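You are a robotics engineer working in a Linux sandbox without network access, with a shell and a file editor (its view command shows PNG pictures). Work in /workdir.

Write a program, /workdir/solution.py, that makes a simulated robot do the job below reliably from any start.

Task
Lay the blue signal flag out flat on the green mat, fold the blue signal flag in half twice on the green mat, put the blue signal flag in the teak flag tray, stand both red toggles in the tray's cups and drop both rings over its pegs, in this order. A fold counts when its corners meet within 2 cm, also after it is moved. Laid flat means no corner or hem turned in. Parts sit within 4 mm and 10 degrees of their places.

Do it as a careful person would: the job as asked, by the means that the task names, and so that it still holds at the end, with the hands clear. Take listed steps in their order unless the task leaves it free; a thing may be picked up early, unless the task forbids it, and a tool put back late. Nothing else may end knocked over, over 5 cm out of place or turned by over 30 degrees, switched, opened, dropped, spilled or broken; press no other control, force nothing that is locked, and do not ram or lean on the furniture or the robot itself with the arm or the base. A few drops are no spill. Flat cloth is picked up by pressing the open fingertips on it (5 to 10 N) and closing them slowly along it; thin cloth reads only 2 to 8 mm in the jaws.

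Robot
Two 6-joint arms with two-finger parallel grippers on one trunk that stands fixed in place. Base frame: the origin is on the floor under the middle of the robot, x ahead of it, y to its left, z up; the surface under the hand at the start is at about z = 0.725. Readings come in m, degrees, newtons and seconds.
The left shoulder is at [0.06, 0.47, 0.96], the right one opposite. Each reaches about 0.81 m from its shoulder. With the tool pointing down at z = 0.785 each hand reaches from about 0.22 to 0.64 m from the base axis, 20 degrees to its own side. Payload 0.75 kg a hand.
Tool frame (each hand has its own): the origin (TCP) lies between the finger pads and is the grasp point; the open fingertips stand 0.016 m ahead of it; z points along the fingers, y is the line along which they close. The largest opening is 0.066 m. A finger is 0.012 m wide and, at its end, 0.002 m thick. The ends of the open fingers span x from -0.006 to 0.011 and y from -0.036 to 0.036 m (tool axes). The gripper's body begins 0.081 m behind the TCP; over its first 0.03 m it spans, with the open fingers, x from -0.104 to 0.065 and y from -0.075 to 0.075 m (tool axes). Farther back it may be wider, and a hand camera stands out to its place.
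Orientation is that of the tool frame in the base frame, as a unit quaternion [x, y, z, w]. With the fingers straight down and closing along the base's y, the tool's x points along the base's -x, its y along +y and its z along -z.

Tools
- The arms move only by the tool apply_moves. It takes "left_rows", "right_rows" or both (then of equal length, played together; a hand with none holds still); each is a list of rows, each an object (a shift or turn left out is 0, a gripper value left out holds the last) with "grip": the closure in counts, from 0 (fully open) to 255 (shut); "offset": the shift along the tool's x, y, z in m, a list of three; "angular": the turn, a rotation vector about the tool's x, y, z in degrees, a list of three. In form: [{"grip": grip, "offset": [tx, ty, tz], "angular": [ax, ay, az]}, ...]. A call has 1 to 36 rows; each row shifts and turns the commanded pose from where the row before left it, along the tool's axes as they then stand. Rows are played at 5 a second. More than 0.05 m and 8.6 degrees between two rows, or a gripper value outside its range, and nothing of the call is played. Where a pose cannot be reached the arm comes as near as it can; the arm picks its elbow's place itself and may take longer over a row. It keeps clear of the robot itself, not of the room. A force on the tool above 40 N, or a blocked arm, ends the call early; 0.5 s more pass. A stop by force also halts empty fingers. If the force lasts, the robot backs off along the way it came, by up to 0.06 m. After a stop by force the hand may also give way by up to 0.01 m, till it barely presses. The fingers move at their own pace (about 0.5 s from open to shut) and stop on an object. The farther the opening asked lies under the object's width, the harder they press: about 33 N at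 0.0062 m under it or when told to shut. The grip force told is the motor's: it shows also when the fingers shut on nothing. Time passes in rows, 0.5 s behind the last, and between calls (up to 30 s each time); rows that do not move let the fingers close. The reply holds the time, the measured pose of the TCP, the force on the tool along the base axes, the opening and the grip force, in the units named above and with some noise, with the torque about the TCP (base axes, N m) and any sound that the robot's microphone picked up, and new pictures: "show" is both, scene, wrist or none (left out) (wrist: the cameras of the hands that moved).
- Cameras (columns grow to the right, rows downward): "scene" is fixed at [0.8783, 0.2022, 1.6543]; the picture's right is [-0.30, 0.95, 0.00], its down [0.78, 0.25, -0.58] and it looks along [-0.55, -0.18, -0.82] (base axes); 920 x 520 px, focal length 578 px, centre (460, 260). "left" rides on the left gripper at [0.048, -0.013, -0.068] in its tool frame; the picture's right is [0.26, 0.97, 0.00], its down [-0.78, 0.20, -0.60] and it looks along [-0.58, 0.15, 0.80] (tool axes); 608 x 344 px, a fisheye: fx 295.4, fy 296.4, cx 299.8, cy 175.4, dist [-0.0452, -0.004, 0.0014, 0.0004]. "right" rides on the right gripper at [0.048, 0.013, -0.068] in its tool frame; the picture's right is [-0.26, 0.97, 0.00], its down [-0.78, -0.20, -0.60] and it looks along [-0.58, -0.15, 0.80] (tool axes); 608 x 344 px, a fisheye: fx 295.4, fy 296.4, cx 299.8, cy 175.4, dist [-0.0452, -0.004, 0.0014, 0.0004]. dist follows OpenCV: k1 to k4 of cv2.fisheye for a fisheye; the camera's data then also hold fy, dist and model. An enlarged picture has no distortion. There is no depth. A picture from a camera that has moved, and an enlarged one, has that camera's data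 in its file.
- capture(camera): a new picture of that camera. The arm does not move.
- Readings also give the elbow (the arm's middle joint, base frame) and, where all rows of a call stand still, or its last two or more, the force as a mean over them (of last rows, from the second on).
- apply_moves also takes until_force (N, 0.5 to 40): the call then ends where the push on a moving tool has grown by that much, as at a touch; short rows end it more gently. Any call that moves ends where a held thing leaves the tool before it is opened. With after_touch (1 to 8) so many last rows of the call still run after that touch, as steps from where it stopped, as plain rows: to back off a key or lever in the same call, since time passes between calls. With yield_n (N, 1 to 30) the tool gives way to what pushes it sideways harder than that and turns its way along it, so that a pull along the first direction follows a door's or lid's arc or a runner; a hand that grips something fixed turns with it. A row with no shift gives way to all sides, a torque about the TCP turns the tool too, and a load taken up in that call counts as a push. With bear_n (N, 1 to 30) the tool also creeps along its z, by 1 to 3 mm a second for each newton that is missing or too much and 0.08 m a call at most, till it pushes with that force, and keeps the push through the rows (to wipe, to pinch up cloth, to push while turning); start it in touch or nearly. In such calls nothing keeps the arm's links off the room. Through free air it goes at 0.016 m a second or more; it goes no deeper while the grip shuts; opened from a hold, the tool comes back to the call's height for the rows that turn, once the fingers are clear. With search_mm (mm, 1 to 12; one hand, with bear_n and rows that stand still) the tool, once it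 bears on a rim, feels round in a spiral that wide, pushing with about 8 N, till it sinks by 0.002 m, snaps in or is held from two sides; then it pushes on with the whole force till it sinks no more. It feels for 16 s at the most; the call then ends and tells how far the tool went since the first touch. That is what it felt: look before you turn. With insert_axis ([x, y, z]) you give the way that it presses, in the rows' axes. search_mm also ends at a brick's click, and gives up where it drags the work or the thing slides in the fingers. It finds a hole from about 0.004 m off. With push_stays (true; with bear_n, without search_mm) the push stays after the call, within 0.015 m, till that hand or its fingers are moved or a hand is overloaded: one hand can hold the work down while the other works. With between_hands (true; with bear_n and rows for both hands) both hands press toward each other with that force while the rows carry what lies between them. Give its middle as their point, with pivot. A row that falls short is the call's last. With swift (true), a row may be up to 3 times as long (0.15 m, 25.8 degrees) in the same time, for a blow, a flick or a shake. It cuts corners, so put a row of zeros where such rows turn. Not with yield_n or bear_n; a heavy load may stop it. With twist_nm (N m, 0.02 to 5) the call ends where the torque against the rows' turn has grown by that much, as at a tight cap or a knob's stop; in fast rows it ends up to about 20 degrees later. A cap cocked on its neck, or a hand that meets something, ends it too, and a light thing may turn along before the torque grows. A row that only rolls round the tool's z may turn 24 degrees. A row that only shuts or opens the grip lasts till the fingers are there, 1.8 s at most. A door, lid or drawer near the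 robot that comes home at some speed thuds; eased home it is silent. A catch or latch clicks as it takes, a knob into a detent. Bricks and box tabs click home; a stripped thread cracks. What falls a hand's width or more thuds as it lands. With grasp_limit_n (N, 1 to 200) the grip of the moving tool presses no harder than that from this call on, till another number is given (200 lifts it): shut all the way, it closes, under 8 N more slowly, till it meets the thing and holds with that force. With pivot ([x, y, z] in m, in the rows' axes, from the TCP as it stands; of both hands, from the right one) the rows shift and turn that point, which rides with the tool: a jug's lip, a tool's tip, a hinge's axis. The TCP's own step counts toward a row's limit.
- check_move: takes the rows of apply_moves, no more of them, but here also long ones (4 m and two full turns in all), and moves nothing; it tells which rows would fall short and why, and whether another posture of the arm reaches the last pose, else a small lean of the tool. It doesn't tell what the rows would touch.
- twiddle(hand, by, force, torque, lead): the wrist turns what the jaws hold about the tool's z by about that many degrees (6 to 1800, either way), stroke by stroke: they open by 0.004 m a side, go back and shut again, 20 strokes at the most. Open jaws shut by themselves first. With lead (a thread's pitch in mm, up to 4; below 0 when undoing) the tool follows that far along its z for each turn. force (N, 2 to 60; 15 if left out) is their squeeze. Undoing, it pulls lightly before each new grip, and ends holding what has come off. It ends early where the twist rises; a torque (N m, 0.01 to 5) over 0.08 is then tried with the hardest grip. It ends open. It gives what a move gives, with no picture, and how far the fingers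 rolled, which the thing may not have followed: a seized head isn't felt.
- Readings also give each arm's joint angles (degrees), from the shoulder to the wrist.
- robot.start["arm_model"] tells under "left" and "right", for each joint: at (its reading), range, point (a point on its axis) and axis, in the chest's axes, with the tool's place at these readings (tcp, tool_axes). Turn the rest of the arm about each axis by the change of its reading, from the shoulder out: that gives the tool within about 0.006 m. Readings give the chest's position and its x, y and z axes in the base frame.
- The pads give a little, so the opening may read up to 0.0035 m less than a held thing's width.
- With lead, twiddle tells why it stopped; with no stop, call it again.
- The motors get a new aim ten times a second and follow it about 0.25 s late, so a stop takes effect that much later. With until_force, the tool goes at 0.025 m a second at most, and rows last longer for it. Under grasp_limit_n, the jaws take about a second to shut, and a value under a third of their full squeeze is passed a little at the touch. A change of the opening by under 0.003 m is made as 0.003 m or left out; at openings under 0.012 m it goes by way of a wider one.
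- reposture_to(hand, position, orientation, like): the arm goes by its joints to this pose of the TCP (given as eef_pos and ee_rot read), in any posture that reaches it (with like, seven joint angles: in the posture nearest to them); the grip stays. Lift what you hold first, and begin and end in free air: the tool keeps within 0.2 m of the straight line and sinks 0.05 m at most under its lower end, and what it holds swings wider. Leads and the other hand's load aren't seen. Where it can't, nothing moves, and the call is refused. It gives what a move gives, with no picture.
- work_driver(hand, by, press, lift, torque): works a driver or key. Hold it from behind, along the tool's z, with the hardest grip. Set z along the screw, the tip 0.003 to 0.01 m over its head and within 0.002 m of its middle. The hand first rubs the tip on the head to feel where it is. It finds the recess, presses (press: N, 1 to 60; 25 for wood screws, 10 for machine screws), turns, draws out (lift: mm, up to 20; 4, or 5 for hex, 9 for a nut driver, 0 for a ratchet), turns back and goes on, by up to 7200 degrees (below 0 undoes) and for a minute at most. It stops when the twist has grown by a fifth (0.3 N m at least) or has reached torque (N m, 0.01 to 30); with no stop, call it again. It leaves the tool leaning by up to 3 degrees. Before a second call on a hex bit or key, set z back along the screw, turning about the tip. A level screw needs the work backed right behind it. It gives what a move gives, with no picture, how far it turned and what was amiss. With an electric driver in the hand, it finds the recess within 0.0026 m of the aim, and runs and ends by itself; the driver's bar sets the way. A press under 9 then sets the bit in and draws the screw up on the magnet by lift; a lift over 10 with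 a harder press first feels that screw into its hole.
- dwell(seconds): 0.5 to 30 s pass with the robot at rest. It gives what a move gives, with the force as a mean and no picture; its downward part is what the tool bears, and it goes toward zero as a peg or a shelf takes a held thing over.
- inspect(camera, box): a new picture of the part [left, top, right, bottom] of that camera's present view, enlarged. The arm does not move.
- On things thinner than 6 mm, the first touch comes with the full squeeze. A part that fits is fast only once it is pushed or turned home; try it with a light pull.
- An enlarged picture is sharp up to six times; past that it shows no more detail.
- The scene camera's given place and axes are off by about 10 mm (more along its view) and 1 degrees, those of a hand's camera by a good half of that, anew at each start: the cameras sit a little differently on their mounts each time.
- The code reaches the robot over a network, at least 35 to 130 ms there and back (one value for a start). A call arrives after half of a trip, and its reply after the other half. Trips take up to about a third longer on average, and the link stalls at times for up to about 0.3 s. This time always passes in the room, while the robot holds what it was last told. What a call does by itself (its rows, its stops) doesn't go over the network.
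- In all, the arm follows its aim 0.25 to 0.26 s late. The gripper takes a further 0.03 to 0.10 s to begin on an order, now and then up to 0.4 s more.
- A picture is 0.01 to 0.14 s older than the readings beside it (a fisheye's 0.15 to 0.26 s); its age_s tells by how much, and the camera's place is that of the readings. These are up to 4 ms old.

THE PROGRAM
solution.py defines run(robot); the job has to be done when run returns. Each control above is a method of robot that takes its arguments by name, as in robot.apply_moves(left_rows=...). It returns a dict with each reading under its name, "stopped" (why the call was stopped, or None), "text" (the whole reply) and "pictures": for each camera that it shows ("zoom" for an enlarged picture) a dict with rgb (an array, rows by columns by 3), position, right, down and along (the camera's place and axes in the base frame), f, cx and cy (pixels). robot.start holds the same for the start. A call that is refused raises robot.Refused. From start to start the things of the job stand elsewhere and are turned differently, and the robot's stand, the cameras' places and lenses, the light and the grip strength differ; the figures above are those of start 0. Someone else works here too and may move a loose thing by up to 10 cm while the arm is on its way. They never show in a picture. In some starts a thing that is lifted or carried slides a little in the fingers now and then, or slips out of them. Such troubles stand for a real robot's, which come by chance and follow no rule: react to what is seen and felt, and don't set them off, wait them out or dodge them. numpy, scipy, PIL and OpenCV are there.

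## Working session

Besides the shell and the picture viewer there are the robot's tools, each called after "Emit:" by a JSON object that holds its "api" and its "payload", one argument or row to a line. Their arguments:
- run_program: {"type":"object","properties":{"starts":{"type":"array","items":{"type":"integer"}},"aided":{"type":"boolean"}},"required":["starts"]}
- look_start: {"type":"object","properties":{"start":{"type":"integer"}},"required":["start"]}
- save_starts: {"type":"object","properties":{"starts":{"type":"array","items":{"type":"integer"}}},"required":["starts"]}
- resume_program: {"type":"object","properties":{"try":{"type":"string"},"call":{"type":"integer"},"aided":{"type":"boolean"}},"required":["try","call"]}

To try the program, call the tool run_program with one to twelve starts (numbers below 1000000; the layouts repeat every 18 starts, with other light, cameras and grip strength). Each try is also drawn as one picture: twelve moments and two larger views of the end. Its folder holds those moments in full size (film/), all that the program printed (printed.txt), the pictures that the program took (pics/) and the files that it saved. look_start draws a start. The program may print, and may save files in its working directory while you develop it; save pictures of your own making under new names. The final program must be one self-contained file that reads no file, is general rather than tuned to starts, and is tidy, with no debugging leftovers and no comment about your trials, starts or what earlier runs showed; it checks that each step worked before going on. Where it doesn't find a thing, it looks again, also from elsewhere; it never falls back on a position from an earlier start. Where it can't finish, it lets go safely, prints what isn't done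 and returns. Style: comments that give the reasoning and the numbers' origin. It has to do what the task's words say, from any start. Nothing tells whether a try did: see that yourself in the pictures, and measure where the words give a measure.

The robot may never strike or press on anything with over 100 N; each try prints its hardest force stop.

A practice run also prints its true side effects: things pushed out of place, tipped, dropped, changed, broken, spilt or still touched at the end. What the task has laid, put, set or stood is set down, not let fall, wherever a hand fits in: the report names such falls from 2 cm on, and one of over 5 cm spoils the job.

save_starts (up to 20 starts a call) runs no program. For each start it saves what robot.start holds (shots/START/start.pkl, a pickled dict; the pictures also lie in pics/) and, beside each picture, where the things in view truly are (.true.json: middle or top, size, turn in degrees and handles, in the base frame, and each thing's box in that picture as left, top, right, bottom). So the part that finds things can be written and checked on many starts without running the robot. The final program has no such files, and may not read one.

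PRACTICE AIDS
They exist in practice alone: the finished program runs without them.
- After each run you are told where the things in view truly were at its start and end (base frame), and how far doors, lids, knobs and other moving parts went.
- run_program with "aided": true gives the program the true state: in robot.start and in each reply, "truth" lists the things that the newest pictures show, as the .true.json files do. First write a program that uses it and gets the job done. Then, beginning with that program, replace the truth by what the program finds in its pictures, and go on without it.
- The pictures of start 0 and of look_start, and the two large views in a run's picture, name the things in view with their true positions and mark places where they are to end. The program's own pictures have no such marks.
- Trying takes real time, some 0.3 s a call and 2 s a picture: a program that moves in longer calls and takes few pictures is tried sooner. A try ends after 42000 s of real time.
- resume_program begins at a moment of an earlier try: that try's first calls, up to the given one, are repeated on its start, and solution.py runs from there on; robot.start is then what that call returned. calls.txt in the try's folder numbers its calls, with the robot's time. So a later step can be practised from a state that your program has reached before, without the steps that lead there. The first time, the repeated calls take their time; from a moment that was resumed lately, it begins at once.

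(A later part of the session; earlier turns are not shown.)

```bash
cd /workdir; mkdir -p dev; cat > dev/sheet.py <<'E'
import pickle, numpy as np, cv2, json, sys
def load(s): return pickle.load(open(f'/workdir/shots/{s}/start.pkl','rb'))
if __name__=='__main__':
  for g in range(3):
    ims=[load(s)['pictures']['scene']['rgb'].copy() for s in range(6*g,6*g+6)]
    for i,im in enumerate(ims): cv2.putText(im,str(6*g+i),(10,40),0,1.2,(255,0,0),3)
    sh=np.vstack([np.hstack(ims[i:i+2]) for i in (0,2,4)])
    cv2.imwrite(f'/workdir/dev/sheet{g}.png',sh[...,::-1])
  for s in range(18):
    t=json.load(open(f'/workdir/shots/{s}/pics/000_scene.true.json'))
    print('---',s, load(s)['pictures']['scene']['position'])
    for th in t['things']:
        print('  ',{k:v for k,v in th.items() if k!='box'})
E
python3 dev/sheet.py
```

```text
--- 0 [0.8783 0.2022 1.6543]
   {'name': 'blue signal flag', 'centre': [0.416, 0.02, 0.732], 'corners': [[0.566, 0.097, 0.725], [0.277, 0.141, 0.725], [0.268, -0.113, 0.736], [0.568, -0.105, 0.725]], 'top_z': 0.755, 'own_corners': [[0.277, 0.141, 0.725], [0.268, -0.113, 0.736], [0.568, -0.105, 0.725], [0.572, 0.09, 0.727]], 'lies_open': 0.63}
   {'name': 'green mat', 'top': [0.415, 0.005, 0.725], 'size': [0.46, 0.38], 'yaw': -90.0}
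   {'name': 'teak flag tray inside', 'top': [0.408, -0.359, 0.731], 'size': [0.238, 0.223], 'yaw': -66.0}
   {'name': 'teak flag tray', 'centre': [0.385, -0.369, 0.741], 'size': [0.25, 0.285, 0.032], 'yaw': -66.0, 'tilt': 0, 'foot_top_z': [0.725, 0.757]}
   {'name': 'flag toggle', 'centre': [0.268, 0.445, 0.747], 'size': [0.018, 0.018, 0.045], 'yaw': 27.0, 'tilt': 0, 'foot_top_z': [0.725, 0.77]}
   {'name': 'halyard ring', 'centre': [0.282, 0.4, 0.735], 'size': [0.03, 0.03, 0.007], 'yaw': -65.0, 'tilt': 32, 'foot_top_z': [0.721, 0.749]}
   {'name': 'flag toggle', 'centre': [0.329, 0.341, 0.756], 'size': [0.018, 0.018, 0.045], 'yaw': -42.0, 'tilt': 0, 'foot_top_z': [0.734, 0.779]}
   {'name': 'halyard ring', 'centre': [0.374, 0.336, 0.737], 'size': [0.03, 0.03, 0.007], 'yaw': -177.0, 'tilt': 0, 'foot_top_z': [0.734, 0.741]}
   {'name': 'toggle board', 'centre': [0.314, 0.325, 0.733], 'size': [0.13, 0.14, 0.016], 'yaw': -98.0, 'tilt': 0, 'foot_top_z': [0.725, 0.741]}
--- 1 [ 0.952  -0.6199  1.4446]
   {'name': 'blue signal flag', 'centre': [0.466, -0.03, 0.732], 'corners': [[0.616, 0.047, 0.725], [0.327, 0.091, 0.725], [0.318, -0.163, 0.736], [0.618, -0.155, 0.725]], 'top_z': 0.755, 'own_corners': [[0.327, 0.091, 0.725], [0.318, -0.163, 0.736], [0.618, -0.155, 0.725], [0.622, 0.04, 0.727]], 'lies_open': 0.63}
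   {'name': 'green mat', 'top': [0.465, -0.045, 0.725], 'size': [0.46, 0.38], 'yaw': -90.0}
   {'name': 'teak flag tray inside', 'top': [0.512, -0.373, 0.731], 'size': [0.238, 0.223], 'yaw': -96.0}
   {'name': 'teak flag tray', 'centre': [0.487, -0.371, 0.741], 'size': [0.25, 0.285, 0.032], 'yaw': -96.0, 'tilt': 0, 'foot_top_z': [0.725, 0.757]}
   {'name': 'flag toggle', 'centre': [0.302, 0.32, 0.734], 'size': [0.018, 0.018, 0.045], 'yaw': 84.0, 'tilt': 90, 'foot_top_z': [0.721, 0.746]}
   {'name': 'halyard ring', 'centre': [0.382, 0.382, 0.728], 'size': [0.03, 0.03, 0.007], 'yaw': -20.0, 'tilt': 0, 'foot_top_z': [0.725, 0.732]}
   {'name': 'flag toggle', 'centre': [0.498, 0.3, 0.734], 'size': [0.018, 0.018, 0.045], 'yaw': -92.0, 'tilt': 90, 'foot_top_z': [0.723, 0.744]}
   {'name': 'halyard ring', 'centre': [0.351, 0.215, 0.737], 'size': [0.03, 0.03, 0.007], 'yaw': 100.0, 'tilt': 0, 'foot_top_z': [0.734, 0.741]}
   {'name': 'toggle board', 'centre': [0.394, 0.277, 0.733], 'size': [0.13, 0.14, 0.016], 'yaw': -94.0, 'tilt': 0, 'foot_top_z': [0.725, 0.741]}
--- 2 [1.1162 0.1079 1.348 ]
   {'name': 'blue signal flag', 'centre': [0.416, 0.07, 0.732], 'corners': [[0.566, 0.147, 0.725], [0.277, 0.191, 0.725], [0.268, -0.063, 0.736], [0.568, -0.055, 0.725]], 'top_z': 0.755, 'own_corners': [[0.277, 0.191, 0.725], [0.268, -0.063, 0.736], [0.568, -0.055, 0.725], [0.572, 0.14, 0.727]], 'lies_open': 0.63}
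   {'name': 'green mat', 'top': [0.415, 0.055, 0.725], 'size': [0.46, 0.38], 'yaw': -90.0}
   {'name': 'teak flag tray inside', 'top': [0.47, -0.278, 0.731], 'size': [0.238, 0.223], 'yaw': -106.0}
   {'name': 'teak flag tray', 'centre': [0.446, -0.271, 0.741], 'size': [0.25, 0.285, 0.032], 'yaw': -106.0, 'tilt': 0, 'foot_top_z': [0.725, 0.757]}
   {'name': 'flag toggle', 'centre': [0.272, 0.475, 0.747], 'size': [0.018, 0.018, 0.045], 'yaw': -56.0, 'tilt': 0, 'foot_top_z': [0.725, 0.77]}
   {'name': 'halyard ring', 'centre': [0.261, 0.421, 0.728], 'size': [0.03, 0.03, 0.007], 'yaw': -168.0, 'tilt': 0, 'foot_top_z': [0.725, 0.732]}
   {'name': 'flag toggle', 'centre': [0.381, 0.326, 0.756], 'size': [0.018, 0.018, 0.045], 'yaw': -105.0, 'tilt': 0, 'foot_top_z': [0.734, 0.779]}
   {'name': 'halyard ring', 'centre': [0.289, 0.363, 0.737], 'size': [0.03, 0.03, 0.007], 'yaw': -153.0, 'tilt': 0, 'foot_top_z': [0.734, 0.741]}
   {'name': 'toggle board', 'centre': [0.35, 0.385, 0.733], 'size': [0.13, 0.14, 0.016], 'yaw': -90.0, 'tilt': 0, 'foot_top_z': [0.725, 0.741]}
--- 3 [ 1.0126 -0.405   1.5792]
   {'name': 'blue signal flag', 'centre': [0.416, -0.03, 0.732], 'corners': [[0.566, 0.047, 0.725], [0.277, 0.091, 0.725], [0.268, -0.163, 0.736], [0.568, -0.155, 0.725]], 'top_z': 0.755, 'own_corners': [[0.277, 0.091, 0.725], [0.268, -0.163, 0.736], [0.568, -0.155, 0.725], [0.572, 0.04, 0.727]], 'lies_open': 0.63}
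   {'name': 'green mat', 'top': [0.415, -0.045, 0.725], 'size': [0.46, 0.38], 'yaw': -90.0}
   {'name': 'teak flag tray inside', 'top': [0.394, -0.436, 0.731], 'size': [0.238, 0.223], 'yaw': -101.0}
   {'name': 'teak flag tray', 'centre': [0.369, -0.431, 0.741], 'size': [0.25, 0.285, 0.032], 'yaw': -101.0, 'tilt': 0, 'foot_top_z': [0.725, 0.757]}
   {'name': 'flag toggle', 'centre': [0.297, 0.31, 0.734], 'size': [0.018, 0.018, 0.045], 'yaw': -86.0, 'tilt': 90, 'foot_top_z': [0.723, 0.744]}
   {'name': 'halyard ring', 'centre': [0.353, 0.386, 0.728], 'size': [0.03, 0.03, 0.007], 'yaw': -95.0, 'tilt': 0, 'foot_top_z': [0.725, 0.732]}
   {'name': 'flag toggle', 'centre': [0.429, 0.309, 0.756], 'size': [0.018, 0.018, 0.045], 'yaw': 125.0, 'tilt': 0, 'foot_top_z': [0.734, 0.779]}
   {'name': 'halyard ring', 'centre': [0.327, 0.241, 0.737], 'size': [0.03, 0.03, 0.007], 'yaw': 90.0, 'tilt': 0, 'foot_top_z': [0.734, 0.741]}
   {'name': 'toggle board', 'centre': [0.389, 0.27, 0.733], 'size': [0.13, 0.14, 0.016], 'yaw': -91.0, 'tilt': 0, 'foot_top_z': [0.725, 0.741]}
--- 4 [ 1.0302 -0.4078  1.4429]
   {'name': 'blue signal flag', 'centre': [0.416, -0.03, 0.732], 'corners': [[0.566, 0.047, 0.725], [0.277, 0.091, 0.725], [0.268, -0.163, 0.736], [0.568, -0.155, 0.725]], 'top_z': 0.755, 'own_corners': [[0.277, 0.091, 0.725], [0.268, -0.163, 0.736], [0.568, -0.155, 0.725], [0.572, 0.04, 0.727]], 'lies_open': 0.63}
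   {'name': 'green mat', 'top': [0.415, -0.045, 0.725], 'size': [0.46, 0.38], 'yaw': -90.0}
   {'name': 'teak flag tray inside', 'top': [0.422, -0.342, 0.731], 'size': [0.238, 0.223], 'yaw': -88.0}
   {'name': 'teak flag tray', 'centre': [0.397, -0.343, 0.741], 'size': [0.25, 0.285, 0.032], 'yaw': -88.0, 'tilt': 0, 'foot_top_z': [0.725, 0.757]}
   {'name': 'flag toggle', 'centre': [0.364, 0.338, 0.756], 'size': [0.018, 0.018, 0.045], 'yaw': -177.0, 'tilt': 0, 'foot_top_z': [0.734, 0.779]}
   {'name': 'halyard ring', 'centre': [0.373, 0.386, 0.728], 'size': [0.03, 0.03, 0.007], 'yaw': -152.0, 'tilt': 0, 'foot_top_z': [0.725, 0.732]}
   {'name': 'flag toggle', 'centre': [0.33, 0.276, 0.756], 'size': [0.018, 0.018, 0.045], 'yaw': 63.0, 'tilt': 0, 'foot_top_z': [0.734, 0.779]}
   {'name': 'halyard ring', 'centre': [0.31, 0.213, 0.737], 'size': [0.03, 0.03, 0.007], 'yaw': 137.0, 'tilt': 0, 'foot_top_z': [0.734, 0.741]}
   {'name': 'toggle board', 'centre': [0.345, 0.278, 0.733], 'size': [0.13, 0.14, 0.016], 'yaw': -84.0, 'tilt': 0, 'foot_top_z': [0.725, 0.741]}
--- 5 [ 0.8037 -0.6362  1.397 ]
   {'name': 'blue signal flag', 'centre': [0.416, -0.03, 0.732], 'corners': [[0.566, 0.047, 0.725], [0.277, 0.091, 0.725], [0.268, -0.163, 0.736], [0.568, -0.155, 0.725]], 'top_z': 0.755, 'own_corners': [[0.277, 0.091, 0.725], [0.268, -0.163, 0.736], [0.568, -0.155, 0.725], [0.572, 0.04, 0.727]], 'lies_open': 0.63}
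   {'name': 'green mat', 'top': [0.415, -0.045, 0.725], 'size': [0.46, 0.38], 'yaw': -90.0}
   {'name': 'teak flag tray inside', 'top': [0.41, -0.312, 0.731], 'size': [0.238, 0.223], 'yaw': -85.0}
   {'name': 'teak flag tray', 'centre': [0.385, -0.314, 0.741], 'size': [0.25, 0.285, 0.032], 'yaw': -85.0, 'tilt': 0, 'foot_top_z': [0.725, 0.757]}
   {'name': 'flag toggle', 'centre': [0.276, 0.396, 0.747], 'size': [0.018, 0.018, 0.045], 'yaw': 141.0, 'tilt': 0, 'foot_top_z': [0.725, 0.77]}
   {'name': 'halyard ring', 'centre': [0.334, 0.378, 0.728], 'size': [0.03, 0.03, 0.007], 'yaw': -102.0, 'tilt': 0, 'foot_top_z': [0.725, 0.732]}
   {'name': 'flag toggle', 'centre': [0.368, 0.281, 0.756], 'size': [0.018, 0.018, 0.045], 'yaw': 175.0, 'tilt': 0, 'foot_top_z': [0.734, 0.779]}
   {'name': 'halyard ring', 'centre': [0.416, 0.356, 0.734], 'size': [0.03, 0.03, 0.007], 'yaw': -18.0, 'tilt': 26, 'foot_top_z': [0.724, 0.744]}
   {'name': 'toggle board', 'centre': [0.35, 0.285, 0.733], 'size': [0.13, 0.14, 0.016], 'yaw': -90.0, 'tilt': 0, 'foot_top_z': [0.725, 0.741]}
--- 6 [ 0.9117 -0.6047  1.4476]
   {'name': 'blue signal flag', 'centre': [0.416, -0.03, 0.732], 'corners': [[0.566, 0.047, 0.725], [0.277, 0.091, 0.725], [0.268, -0.163, 0.736], [0.568, -0.155, 0.725]], 'top_z': 0.755, 'own_corners': [[0.277, 0.091, 0.725], [0.268, -0.163, 0.736], [0.568, -0.155, 0.725], [0.572, 0.04, 0.727]], 'lies_open': 0.63}
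   {'name': 'green mat', 'top': [0.415, -0.045, 0.725], 'size': [0.46, 0.38], 'yaw': -90.0}
   {'name': 'teak flag tray inside', 'top': [0.438, -0.355, 0.731], 'size': [0.238, 0.223], 'yaw': -107.0}
   {'name': 'teak flag tray', 'centre': [0.414, -0.348, 0.741], 'size': [0.25, 0.285, 0.032], 'yaw': -107.0, 'tilt': 0, 'foot_top_z': [0.725, 0.757]}
   {'name': 'flag toggle', 'centre': [0.255, 0.336, 0.734], 'size': [0.018, 0.018, 0.045], 'yaw': 96.0, 'tilt': 90, 'foot_top_z': [0.721, 0.746]}
   {'name': 'halyard ring', 'centre': [0.384, 0.367, 0.728], 'size': [0.03, 0.03, 0.007], 'yaw': 154.0, 'tilt': 0, 'foot_top_z': [0.725, 0.732]}
   {'name': 'flag toggle', 'centre': [0.446, 0.286, 0.734], 'size': [0.018, 0.018, 0.045], 'yaw': 96.0, 'tilt': 90, 'foot_top_z': [0.723, 0.744]}
   {'name': 'halyard ring', 'centre': [0.39, 0.223, 0.737], 'size': [0.03, 0.03, 0.007], 'yaw': 133.0, 'tilt': 0, 'foot_top_z': [0.734, 0.741]}
   {'name': 'toggle board', 'centre': [0.35, 0.285, 0.733], 'size': [0.13, 0.14, 0.016], 'yaw': -90.0, 'tilt': 0, 'foot_top_z': [0.725, 0.741]}
--- 7 [ 0.974  -0.2498  1.463 ]
   {'name': 'blue signal flag', 'centre': [0.416, 0.07, 0.733], 'corners': [[0.277, 0.192, 0.725], [0.267, -0.061, 0.735], [0.565, -0.05, 0.743], [0.565, 0.147, 0.725]], 'top_z': 0.756, 'own_corners': [[0.277, 0.192, 0.725], [0.267, -0.061, 0.735], [0.565, -0.05, 0.743], [0.572, 0.14, 0.727]], 'lies_open': 0.62}
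   {'name': 'green mat', 'top': [0.415, 0.055, 0.725], 'size': [0.46, 0.38], 'yaw': -90.0}
   {'name': 'teak flag tray inside', 'top': [0.468, -0.207, 0.731], 'size': [0.238, 0.223], 'yaw': -70.0}
   {'name': 'teak flag tray', 'centre': [0.445, -0.216, 0.741], 'size': [0.25, 0.285, 0.032], 'yaw': -70.0, 'tilt': 0, 'foot_top_z': [0.725, 0.757]}
   {'name': 'flag toggle', 'centre': [0.323, 0.516, 0.747], 'size': [0.018, 0.018, 0.045], 'yaw': -12.0, 'tilt': 0, 'foot_top_z': [0.725, 0.77]}
   {'name': 'halyard ring', 'centre': [0.268, 0.481, 0.728], 'size': [0.03, 0.03, 0.007], 'yaw': -68.0, 'tilt': 0, 'foot_top_z': [0.725, 0.732]}
   {'name': 'flag toggle', 'centre': [0.355, 0.326, 0.756], 'size': [0.018, 0.018, 0.045], 'yaw': 142.0, 'tilt': 0, 'foot_top_z': [0.734, 0.779]}
   {'name': 'halyard ring', 'centre': [0.403, 0.383, 0.737], 'size': [0.03, 0.03, 0.007], 'yaw': -159.0, 'tilt': 0, 'foot_top_z': [0.734, 0.741]}
   {'name': 'toggle board', 'centre': [0.352, 0.358, 0.733], 'size': [0.13, 0.14, 0.016], 'yaw': -88.0, 'tilt': 0, 'foot_top_z': [0.725, 0.741]}
--- 8 [ 0.7704 -0.5972  1.554 ]
   {'name': 'blue signal flag', 'centre': [0.416, -0.03, 0.732], 'corners': [[0.566, 0.047, 0.725], [0.277, 0.091, 0.725], [0.268, -0.163, 0.736], [0.568, -0.155, 0.725]], 'top_z': 0.755, 'own_corners': [[0.277, 0.091, 0.725], [0.268, -0.163, 0.736], [0.568, -0.155, 0.725], [0.572, 0.04, 0.727]], 'lies_open': 0.63}
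   {'name': 'green mat', 'top': [0.415, -0.045, 0.725], 'size': [0.46, 0.38], 'yaw': -90.0}
   {'name': 'teak flag tray inside', 'top': [0.459, -0.347, 0.731], 'size': [0.238, 0.223], 'yaw': -100.0}
   {'name': 'teak flag tray', 'centre': [0.434, -0.343, 0.741], 'size': [0.25, 0.285, 0.032], 'yaw': -100.0, 'tilt': 0, 'foot_top_z': [0.725, 0.757]}
   {'name': 'flag toggle', 'centre': [0.34, 0.346, 0.756], 'size': [0.018, 0.018, 0.045], 'yaw': -167.0, 'tilt': 0, 'foot_top_z': [0.734, 0.779]}
   {'name': 'halyard ring', 'centre': [0.254, 0.368, 0.728], 'size': [0.03, 0.03, 0.007], 'yaw': -29.0, 'tilt': 0, 'foot_top_z': [0.725, 0.732]}
   {'name': 'flag toggle', 'centre': [0.36, 0.224, 0.756], 'size': [0.018, 0.018, 0.045], 'yaw': -50.0, 'tilt': 0, 'foot_top_z': [0.734, 0.779]}
   {'name': 'halyard ring', 'centre': [0.286, 0.218, 0.735], 'size': [0.03, 0.03, 0.007], 'yaw': -90.0, 'tilt': 31, 'foot_top_z': [0.722, 0.747]}
   {'name': 'toggle board', 'centre': [0.35, 0.285, 0.733], 'size': [0.13, 0.14, 0.016], 'yaw': -90.0, 'tilt': 0, 'foot_top_z': [0.725, 0.741]}
--- 9 [ 1.0325 -0.0494  1.5876]
   {'name': 'blue signal flag', 'centre': [0.416, 0.07, 0.732], 'corners': [[0.566, 0.147, 0.725], [0.277, 0.191, 0.725], [0.268, -0.063, 0.736], [0.568, -0.055, 0.725]], 'top_z': 0.755, 'own_corners': [[0.277, 0.191, 0.725], [0.268, -0.063, 0.736], [0.568, -0.055, 0.725], [0.572, 0.14, 0.727]], 'lies_open': 0.63}
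   {'name': 'green mat', 'top': [0.415, 0.055, 0.725], 'size': [0.46, 0.38], 'yaw': -90.0}
   {'name': 'teak flag tray inside', 'top': [0.438, -0.302, 0.731], 'size': [0.238, 0.223], 'yaw': -63.0}
   {'name': 'teak flag tray', 'centre': [0.416, -0.314, 0.741], 'size': [0.25, 0.285, 0.032], 'yaw': -63.0, 'tilt': 0, 'foot_top_z': [0.725, 0.757]}
   {'name': 'flag toggle', 'centre': [0.254, 0.485, 0.747], 'size': [0.018, 0.018, 0.045], 'yaw': -100.0, 'tilt': 0, 'foot_top_z': [0.725, 0.77]}
   {'name': 'halyard ring', 'centre': [0.353, 0.441, 0.737], 'size': [0.03, 0.03, 0.007], 'yaw': 67.0, 'tilt': 0, 'foot_top_z': [0.734, 0.741]}
   {'name': 'flag toggle', 'centre': [0.252, 0.315, 0.734], 'size': [0.018, 0.018, 0.045], 'yaw': 90.0, 'tilt': 90, 'foot_top_z': [0.721, 0.747]}
   {'name': 'halyard ring', 'centre': [0.341, 0.323, 0.737], 'size': [0.03, 0.03, 0.007], 'yaw': -137.0, 'tilt': 0, 'foot_top_z': [0.734, 0.741]}
   {'name': 'toggle board', 'centre': [0.343, 0.381, 0.733], 'size': [0.13, 0.14, 0.016], 'yaw': -84.0, 'tilt': 0, 'foot_top_z': [0.725, 0.741]}
--- 10 [ 0.1854 -0.9394  1.3744]
   {'name': 'blue signal flag', 'centre': [0.416, -0.03, 0.732], 'corners': [[0.566, 0.047, 0.725], [0.277, 0.091, 0.725], [0.268, -0.163, 0.736], [0.568, -0.155, 0.725]], 'top_z': 0.755, 'own_corners': [[0.277, 0.091, 0.725], [0.268, -0.163, 0.736], [0.568, -0.155, 0.725], [0.572, 0.04, 0.727]], 'lies_open': 0.63}
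   {'name': 'green mat', 'top': [0.415, -0.045, 0.725], 'size': [0.46, 0.38], 'yaw': -90.0}
   {'name': 'teak flag tray inside', 'top': [0.389, -0.426, 0.731], 'size': [0.238, 0.223], 'yaw': -88.0}
   {'name': 'teak flag tray', 'centre': [0.364, -0.427, 0.741], 'size': [0.25, 0.285, 0.032], 'yaw': -88.0, 'tilt': 0, 'foot_top_z': [0.725, 0.757]}
   {'name': 'flag toggle', 'centre': [0.379, 0.378, 0.747], 'size': [0.018, 0.018, 0.045], 'yaw': 138.0, 'tilt': 0, 'foot_top_z': [0.725, 0.77]}
   {'name': 'halyard ring', 'centre': [0.304, 0.405, 0.728], 'size': [0.03, 0.03, 0.007], 'yaw': 136.0, 'tilt': 0, 'foot_top_z': [0.725, 0.732]}
   {'name': 'flag toggle', 'centre': [0.424, 0.211, 0.756], 'size': [0.018, 0.018, 0.045], 'yaw': 82.0, 'tilt': 0, 'foot_top_z': [0.734, 0.779]}
   {'name': 'halyard ring', 'centre': [0.333, 0.211, 0.744], 'size': [0.03, 0.03, 0.007], 'yaw': -73.0, 'tilt': 0, 'foot_top_z': [0.741, 0.748]}
   {'name': 'toggle board', 'centre': [0.354, 0.251, 0.733], 'size': [0.13, 0.14, 0.016], 'yaw': -73.0, 'tilt': 0, 'foot_top_z': [0.725, 0.741]}
--- 11 [ 0.7904 -0.3093  1.6469]
   {'name': 'blue signal flag', 'centre': [0.416, 0.07, 0.732], 'corners': [[0.566, 0.147, 0.725], [0.277, 0.191, 0.725], [0.268, -0.063, 0.736], [0.568, -0.055, 0.725]], 'top_z': 0.755, 'own_corners': [[0.277, 0.191, 0.725], [0.268, -0.063, 0.736], [0.568, -0.055, 0.725], [0.572, 0.14, 0.727]], 'lies_open': 0.63}
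   {'name': 'green mat', 'top': [0.415, 0.055, 0.725], 'size': [0.46, 0.38], 'yaw': -90.0}
   {'name': 'teak flag tray inside', 'top': [0.442, -0.31, 0.731], 'size': [0.238, 0.223], 'yaw': -82.0}
   {'name': 'teak flag tray', 'centre': [0.417, -0.313, 0.741], 'size': [0.25, 0.285, 0.032], 'yaw': -82.0, 'tilt': 0, 'foot_top_z': [0.725, 0.757]}
   {'name': 'flag toggle', 'centre': [0.313, 0.499, 0.747], 'size': [0.018, 0.018, 0.045], 'yaw': -75.0, 'tilt': 0, 'foot_top_z': [0.725, 0.77]}
   {'name': 'halyard ring', 'centre': [0.26, 0.478, 0.728], 'size': [0.03, 0.03, 0.007], 'yaw': -14.0, 'tilt': 0, 'foot_top_z': [0.725, 0.732]}
   {'name': 'flag toggle', 'centre': [0.401, 0.323, 0.756], 'size': [0.018, 0.018, 0.045], 'yaw': 74.0, 'tilt': 0, 'foot_top_z': [0.734, 0.779]}
   {'name': 'halyard ring', 'centre': [0.28, 0.316, 0.734], 'size': [0.03, 0.03, 0.007], 'yaw': 148.0, 'tilt': 27, 'foot_top_z': [0.723, 0.745]}
   {'name': 'toggle board', 'centre': [0.351, 0.381, 0.733], 'size': [0.13, 0.14, 0.016], 'yaw': -91.0, 'tilt': 0, 'foot_top_z': [0.725, 0.741]}
--- 12 [1.1038 0.4769 1.8855]
   {'name': 'blue signal flag', 'centre': [0.416, 0.12, 0.732], 'corners': [[0.566, 0.197, 0.725], [0.277, 0.241, 0.725], [0.268, -0.013, 0.736], [0.568, -0.005, 0.725]], 'top_z': 0.755, 'own_corners': [[0.277, 0.241, 0.725], [0.268, -0.013, 0.736], [0.568, -0.005, 0.725], [0.572, 0.19, 0.727]], 'lies_open': 0.63}
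   {'name': 'green mat', 'top': [0.415, 0.105, 0.725], 'size': [0.46, 0.38], 'yaw': -90.0}
   {'name': 'teak flag tray inside', 'top': [0.432, -0.278, 0.731], 'size': [0.238, 0.223], 'yaw': -93.0}
   {'name': 'teak flag tray', 'centre': [0.407, -0.277, 0.741], 'size': [0.25, 0.285, 0.032], 'yaw': -93.0, 'tilt': 0, 'foot_top_z': [0.725, 0.757]}
   {'name': 'flag toggle', 'centre': [0.259, 0.498, 0.747], 'size': [0.018, 0.018, 0.045], 'yaw': 37.0, 'tilt': 0, 'foot_top_z': [0.725, 0.77]}
   {'name': 'halyard ring', 'centre': [0.362, 0.527, 0.728], 'size': [0.03, 0.03, 0.007], 'yaw': -75.0, 'tilt': 0, 'foot_top_z': [0.725, 0.732]}
   {'name': 'flag toggle', 'centre': [0.326, 0.372, 0.756], 'size': [0.018, 0.018, 0.045], 'yaw': 173.0, 'tilt': 0, 'foot_top_z': [0.734, 0.779]}
   {'name': 'halyard ring', 'centre': [0.32, 0.439, 0.737], 'size': [0.03, 0.03, 0.007], 'yaw': 144.0, 'tilt': 0, 'foot_top_z': [0.734, 0.741]}
   {'name': 'toggle board', 'centre': [0.35, 0.435, 0.733], 'size': [0.13, 0.14, 0.016], 'yaw': -90.0, 'tilt': 0, 'foot_top_z': [0.725, 0.741]}
--- 13 [0.9395 0.2832 1.5341]
   {'name': 'blue signal flag', 'centre': [0.416, -0.03, 0.732], 'corners': [[0.566, 0.047, 0.725], [0.277, 0.091, 0.725], [0.268, -0.163, 0.736], [0.568, -0.155, 0.725]], 'top_z': 0.755, 'own_corners': [[0.277, 0.091, 0.725], [0.268, -0.163, 0.736], [0.568, -0.155, 0.725], [0.572, 0.04, 0.727]], 'lies_open': 0.63}
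   {'name': 'green mat', 'top': [0.415, -0.045, 0.725], 'size': [0.46, 0.38], 'yaw': -90.0}
   {'name': 'teak flag tray inside', 'top': [0.419, -0.39, 0.731], 'size': [0.238, 0.223], 'yaw': -94.0}
   {'name': 'teak flag tray', 'centre': [0.394, -0.389, 0.741], 'size': [0.25, 0.285, 0.032], 'yaw': -94.0, 'tilt': 0, 'foot_top_z': [0.725, 0.757]}
   {'name': 'flag toggle', 'centre': [0.373, 0.409, 0.747], 'size': [0.018, 0.018, 0.045], 'yaw': 166.0, 'tilt': 0, 'foot_top_z': [0.725, 0.77]}
   {'name': 'halyard ring', 'centre': [0.31, 0.328, 0.737], 'size': [0.03, 0.03, 0.007], 'yaw': 171.0, 'tilt': 0, 'foot_top_z': [0.734, 0.741]}
   {'name': 'flag toggle', 'centre': [0.427, 0.256, 0.756], 'size': [0.018, 0.018, 0.045], 'yaw': -130.0, 'tilt': 0, 'foot_top_z': [0.734, 0.779]}
   {'name': 'halyard ring', 'centre': [0.422, 0.305, 0.737], 'size': [0.03, 0.03, 0.007], 'yaw': -135.0, 'tilt': 0, 'foot_top_z': [0.734, 0.741]}
   {'name': 'toggle board', 'centre': [0.37, 0.27, 0.733], 'size': [0.13, 0.14, 0.016], 'yaw': -95.0, 'tilt': 0, 'foot_top_z': [0.725, 0.741]}
--- 14 [ 1.3356 -0.4368  1.7535]
   {'name': 'blue signal flag', 'centre': [0.466, -0.08, 0.732], 'corners': [[0.616, -0.003, 0.725], [0.327, 0.041, 0.725], [0.318, -0.213, 0.736], [0.618, -0.205, 0.725]], 'top_z': 0.755, 'own_corners': [[0.327, 0.041, 0.725], [0.318, -0.213, 0.736], [0.618, -0.205, 0.725], [0.622, -0.01, 0.727]], 'lies_open': 0.63}
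   {'name': 'green mat', 'top': [0.465, -0.095, 0.725], 'size': [0.46, 0.38], 'yaw': -90.0}
   {'name': 'teak flag tray inside', 'top': [0.493, -0.411, 0.731], 'size': [0.238, 0.223], 'yaw': -72.0}
   {'name': 'teak flag tray', 'centre': [0.469, -0.418, 0.741], 'size': [0.25, 0.285, 0.032], 'yaw': -72.0, 'tilt': 0, 'foot_top_z': [0.725, 0.757]}
   {'name': 'flag toggle', 'centre': [0.437, 0.36, 0.747], 'size': [0.018, 0.018, 0.045], 'yaw': -60.0, 'tilt': 0, 'foot_top_z': [0.725, 0.77]}
   {'name': 'halyard ring', 'centre': [0.351, 0.316, 0.728], 'size': [0.03, 0.03, 0.007], 'yaw': 21.0, 'tilt': 0, 'foot_top_z': [0.725, 0.732]}
   {'name': 'flag toggle', 'centre': [0.305, 0.219, 0.734], 'size': [0.018, 0.018, 0.045], 'yaw': 82.0, 'tilt': 90, 'foot_top_z': [0.723, 0.744]}
   {'name': 'halyard ring', 'centre': [0.39, 0.246, 0.741], 'size': [0.03, 0.03, 0.007], 'yaw': 167.0, 'tilt': 18, 'foot_top_z': [0.732, 0.75]}
   {'name': 'toggle board', 'centre': [0.4, 0.235, 0.733], 'size': [0.13, 0.14, 0.016], 'yaw': -90.0, 'tilt': 0, 'foot_top_z': [0.725, 0.741]}
--- 15 [1.0907 0.2636 1.4133]
   {'name': 'blue signal flag', 'centre': [0.416, -0.03, 0.732], 'corners': [[0.566, 0.047, 0.725], [0.277, 0.091, 0.725], [0.268, -0.163, 0.736], [0.568, -0.155, 0.725]], 'top_z': 0.755, 'own_corners': [[0.277, 0.091, 0.725], [0.268, -0.163, 0.736], [0.568, -0.155, 0.725], [0.572, 0.04, 0.727]], 'lies_open': 0.63}
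   {'name': 'green mat', 'top': [0.415, -0.045, 0.725], 'size': [0.46, 0.38], 'yaw': -90.0}
   {'name': 'teak flag tray inside', 'top': [0.394, -0.397, 0.731], 'size': [0.238, 0.223], 'yaw': -104.0}
   {'name': 'teak flag tray', 'centre': [0.37, -0.39, 0.741], 'size': [0.25, 0.285, 0.032], 'yaw': -104.0, 'tilt': 0, 'foot_top_z': [0.725, 0.757]}
   {'name': 'flag toggle', 'centre': [0.372, 0.427, 0.734], 'size': [0.018, 0.018, 0.045], 'yaw': -155.0, 'tilt': 90, 'foot_top_z': [0.723, 0.744]}
   {'name': 'halyard ring', 'centre': [0.298, 0.356, 0.734], 'size': [0.03, 0.03, 0.007], 'yaw': -77.0, 'tilt': 29, 'foot_top_z': [0.723, 0.746]}
   {'name': 'flag toggle', 'centre': [0.401, 0.374, 0.734], 'size': [0.018, 0.018, 0.045], 'yaw': 162.0, 'tilt': 90, 'foot_top_z': [0.723, 0.744]}
   {'name': 'halyard ring', 'centre': [0.425, 0.238, 0.735], 'size': [0.03, 0.03, 0.007], 'yaw': -94.0, 'tilt': 32, 'foot_top_z': [0.723, 0.746]}
   {'name': 'toggle board', 'centre': [0.35, 0.285, 0.733], 'size': [0.13, 0.14, 0.016], 'yaw': -90.0, 'tilt': 0, 'foot_top_z': [0.725, 0.741]}
--- 16 [ 1.0671 -0.1444  1.441 ]
   {'name': 'blue signal flag', 'centre': [0.416, 0.12, 0.732], 'corners': [[0.566, 0.197, 0.725], [0.277, 0.241, 0.725], [0.268, -0.013, 0.736], [0.568, -0.005, 0.725]], 'top_z': 0.755, 'own_corners': [[0.277, 0.241, 0.725], [0.268, -0.013, 0.736], [0.568, -0.005, 0.725], [0.572, 0.19, 0.727]], 'lies_open': 0.63}
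   {'name': 'green mat', 'top': [0.415, 0.105, 0.725], 'size': [0.46, 0.38], 'yaw': -90.0}
   {'name': 'teak flag tray inside', 'top': [0.39, -0.242, 0.731], 'size': [0.238, 0.223], 'yaw': -84.0}
   {'name': 'teak flag tray', 'centre': [0.365, -0.245, 0.741], 'size': [0.25, 0.285, 0.032], 'yaw': -84.0, 'tilt': 0, 'foot_top_z': [0.725, 0.757]}
   {'name': 'flag toggle', 'centre': [0.323, 0.539, 0.747], 'size': [0.018, 0.018, 0.045], 'yaw': 119.0, 'tilt': 0, 'foot_top_z': [0.725, 0.77]}
   {'name': 'halyard ring', 'centre': [0.299, 0.465, 0.742], 'size': [0.03, 0.03, 0.007], 'yaw': 133.0, 'tilt': 23, 'foot_top_z': [0.731, 0.754]}
   {'name': 'flag toggle', 'centre': [0.326, 0.34, 0.734], 'size': [0.018, 0.018, 0.045], 'yaw': 2.0, 'tilt': 90, 'foot_top_z': [0.723, 0.745]}
   {'name': 'halyard ring', 'centre': [0.318, 0.403, 0.744], 'size': [0.03, 0.03, 0.007], 'yaw': -90.0, 'tilt': 0, 'foot_top_z': [0.741, 0.748]}
   {'name': 'toggle board', 'centre': [0.35, 0.435, 0.733], 'size': [0.13, 0.14, 0.016], 'yaw': -90.0, 'tilt': 0, 'foot_top_z': [0.725, 0.741]}
--- 17 [1.0728 0.5863 1.7969]
   {'name': 'blue signal flag', 'centre': [0.416, -0.03, 0.732], 'corners': [[0.566, 0.047, 0.725], [0.277, 0.091, 0.725], [0.268, -0.163, 0.736], [0.568, -0.155, 0.725]], 'top_z': 0.755, 'own_corners': [[0.277, 0.091, 0.725], [0.268, -0.163, 0.736], [0.568, -0.155, 0.725], [0.572, 0.04, 0.727]], 'lies_open': 0.63}
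   {'name': 'green mat', 'top': [0.415, -0.045, 0.725], 'size': [0.46, 0.38], 'yaw': -90.0}
   {'name': 'teak flag tray inside', 'top': [0.426, -0.382, 0.731], 'size': [0.238, 0.223], 'yaw': -114.0}
   {'name': 'teak flag tray', 'centre': [0.403, -0.372, 0.741], 'size': [0.25, 0.285, 0.032], 'yaw': -114.0, 'tilt': 0, 'foot_top_z': [0.725, 0.757]}
   {'name': 'flag toggle', 'centre': [0.313, 0.401, 0.747], 'size': [0.018, 0.018, 0.045], 'yaw': 142.0, 'tilt': 0, 'foot_top_z': [0.725, 0.77]}
   {'name': 'halyard ring', 'centre': [0.371, 0.386, 0.728], 'size': [0.03, 0.03, 0.007], 'yaw': -47.0, 'tilt': 0, 'foot_top_z': [0.725, 0.732]}
   {'name': 'flag toggle', 'centre': [0.406, 0.215, 0.756], 'size': [0.018, 0.018, 0.045], 'yaw': -60.0, 'tilt': 0, 'foot_top_z': [0.734, 0.779]}
   {'name': 'halyard ring', 'centre': [0.361, 0.285, 0.737], 'size': [0.03, 0.03, 0.007], 'yaw': -129.0, 'tilt': 0, 'foot_top_z': [0.734, 0.741]}
   {'name': 'toggle board', 'centre': [0.348, 0.259, 0.733], 'size': [0.13, 0.14, 0.016], 'yaw': -79.0, 'tilt': 0, 'foot_top_z': [0.725, 0.741]}
```

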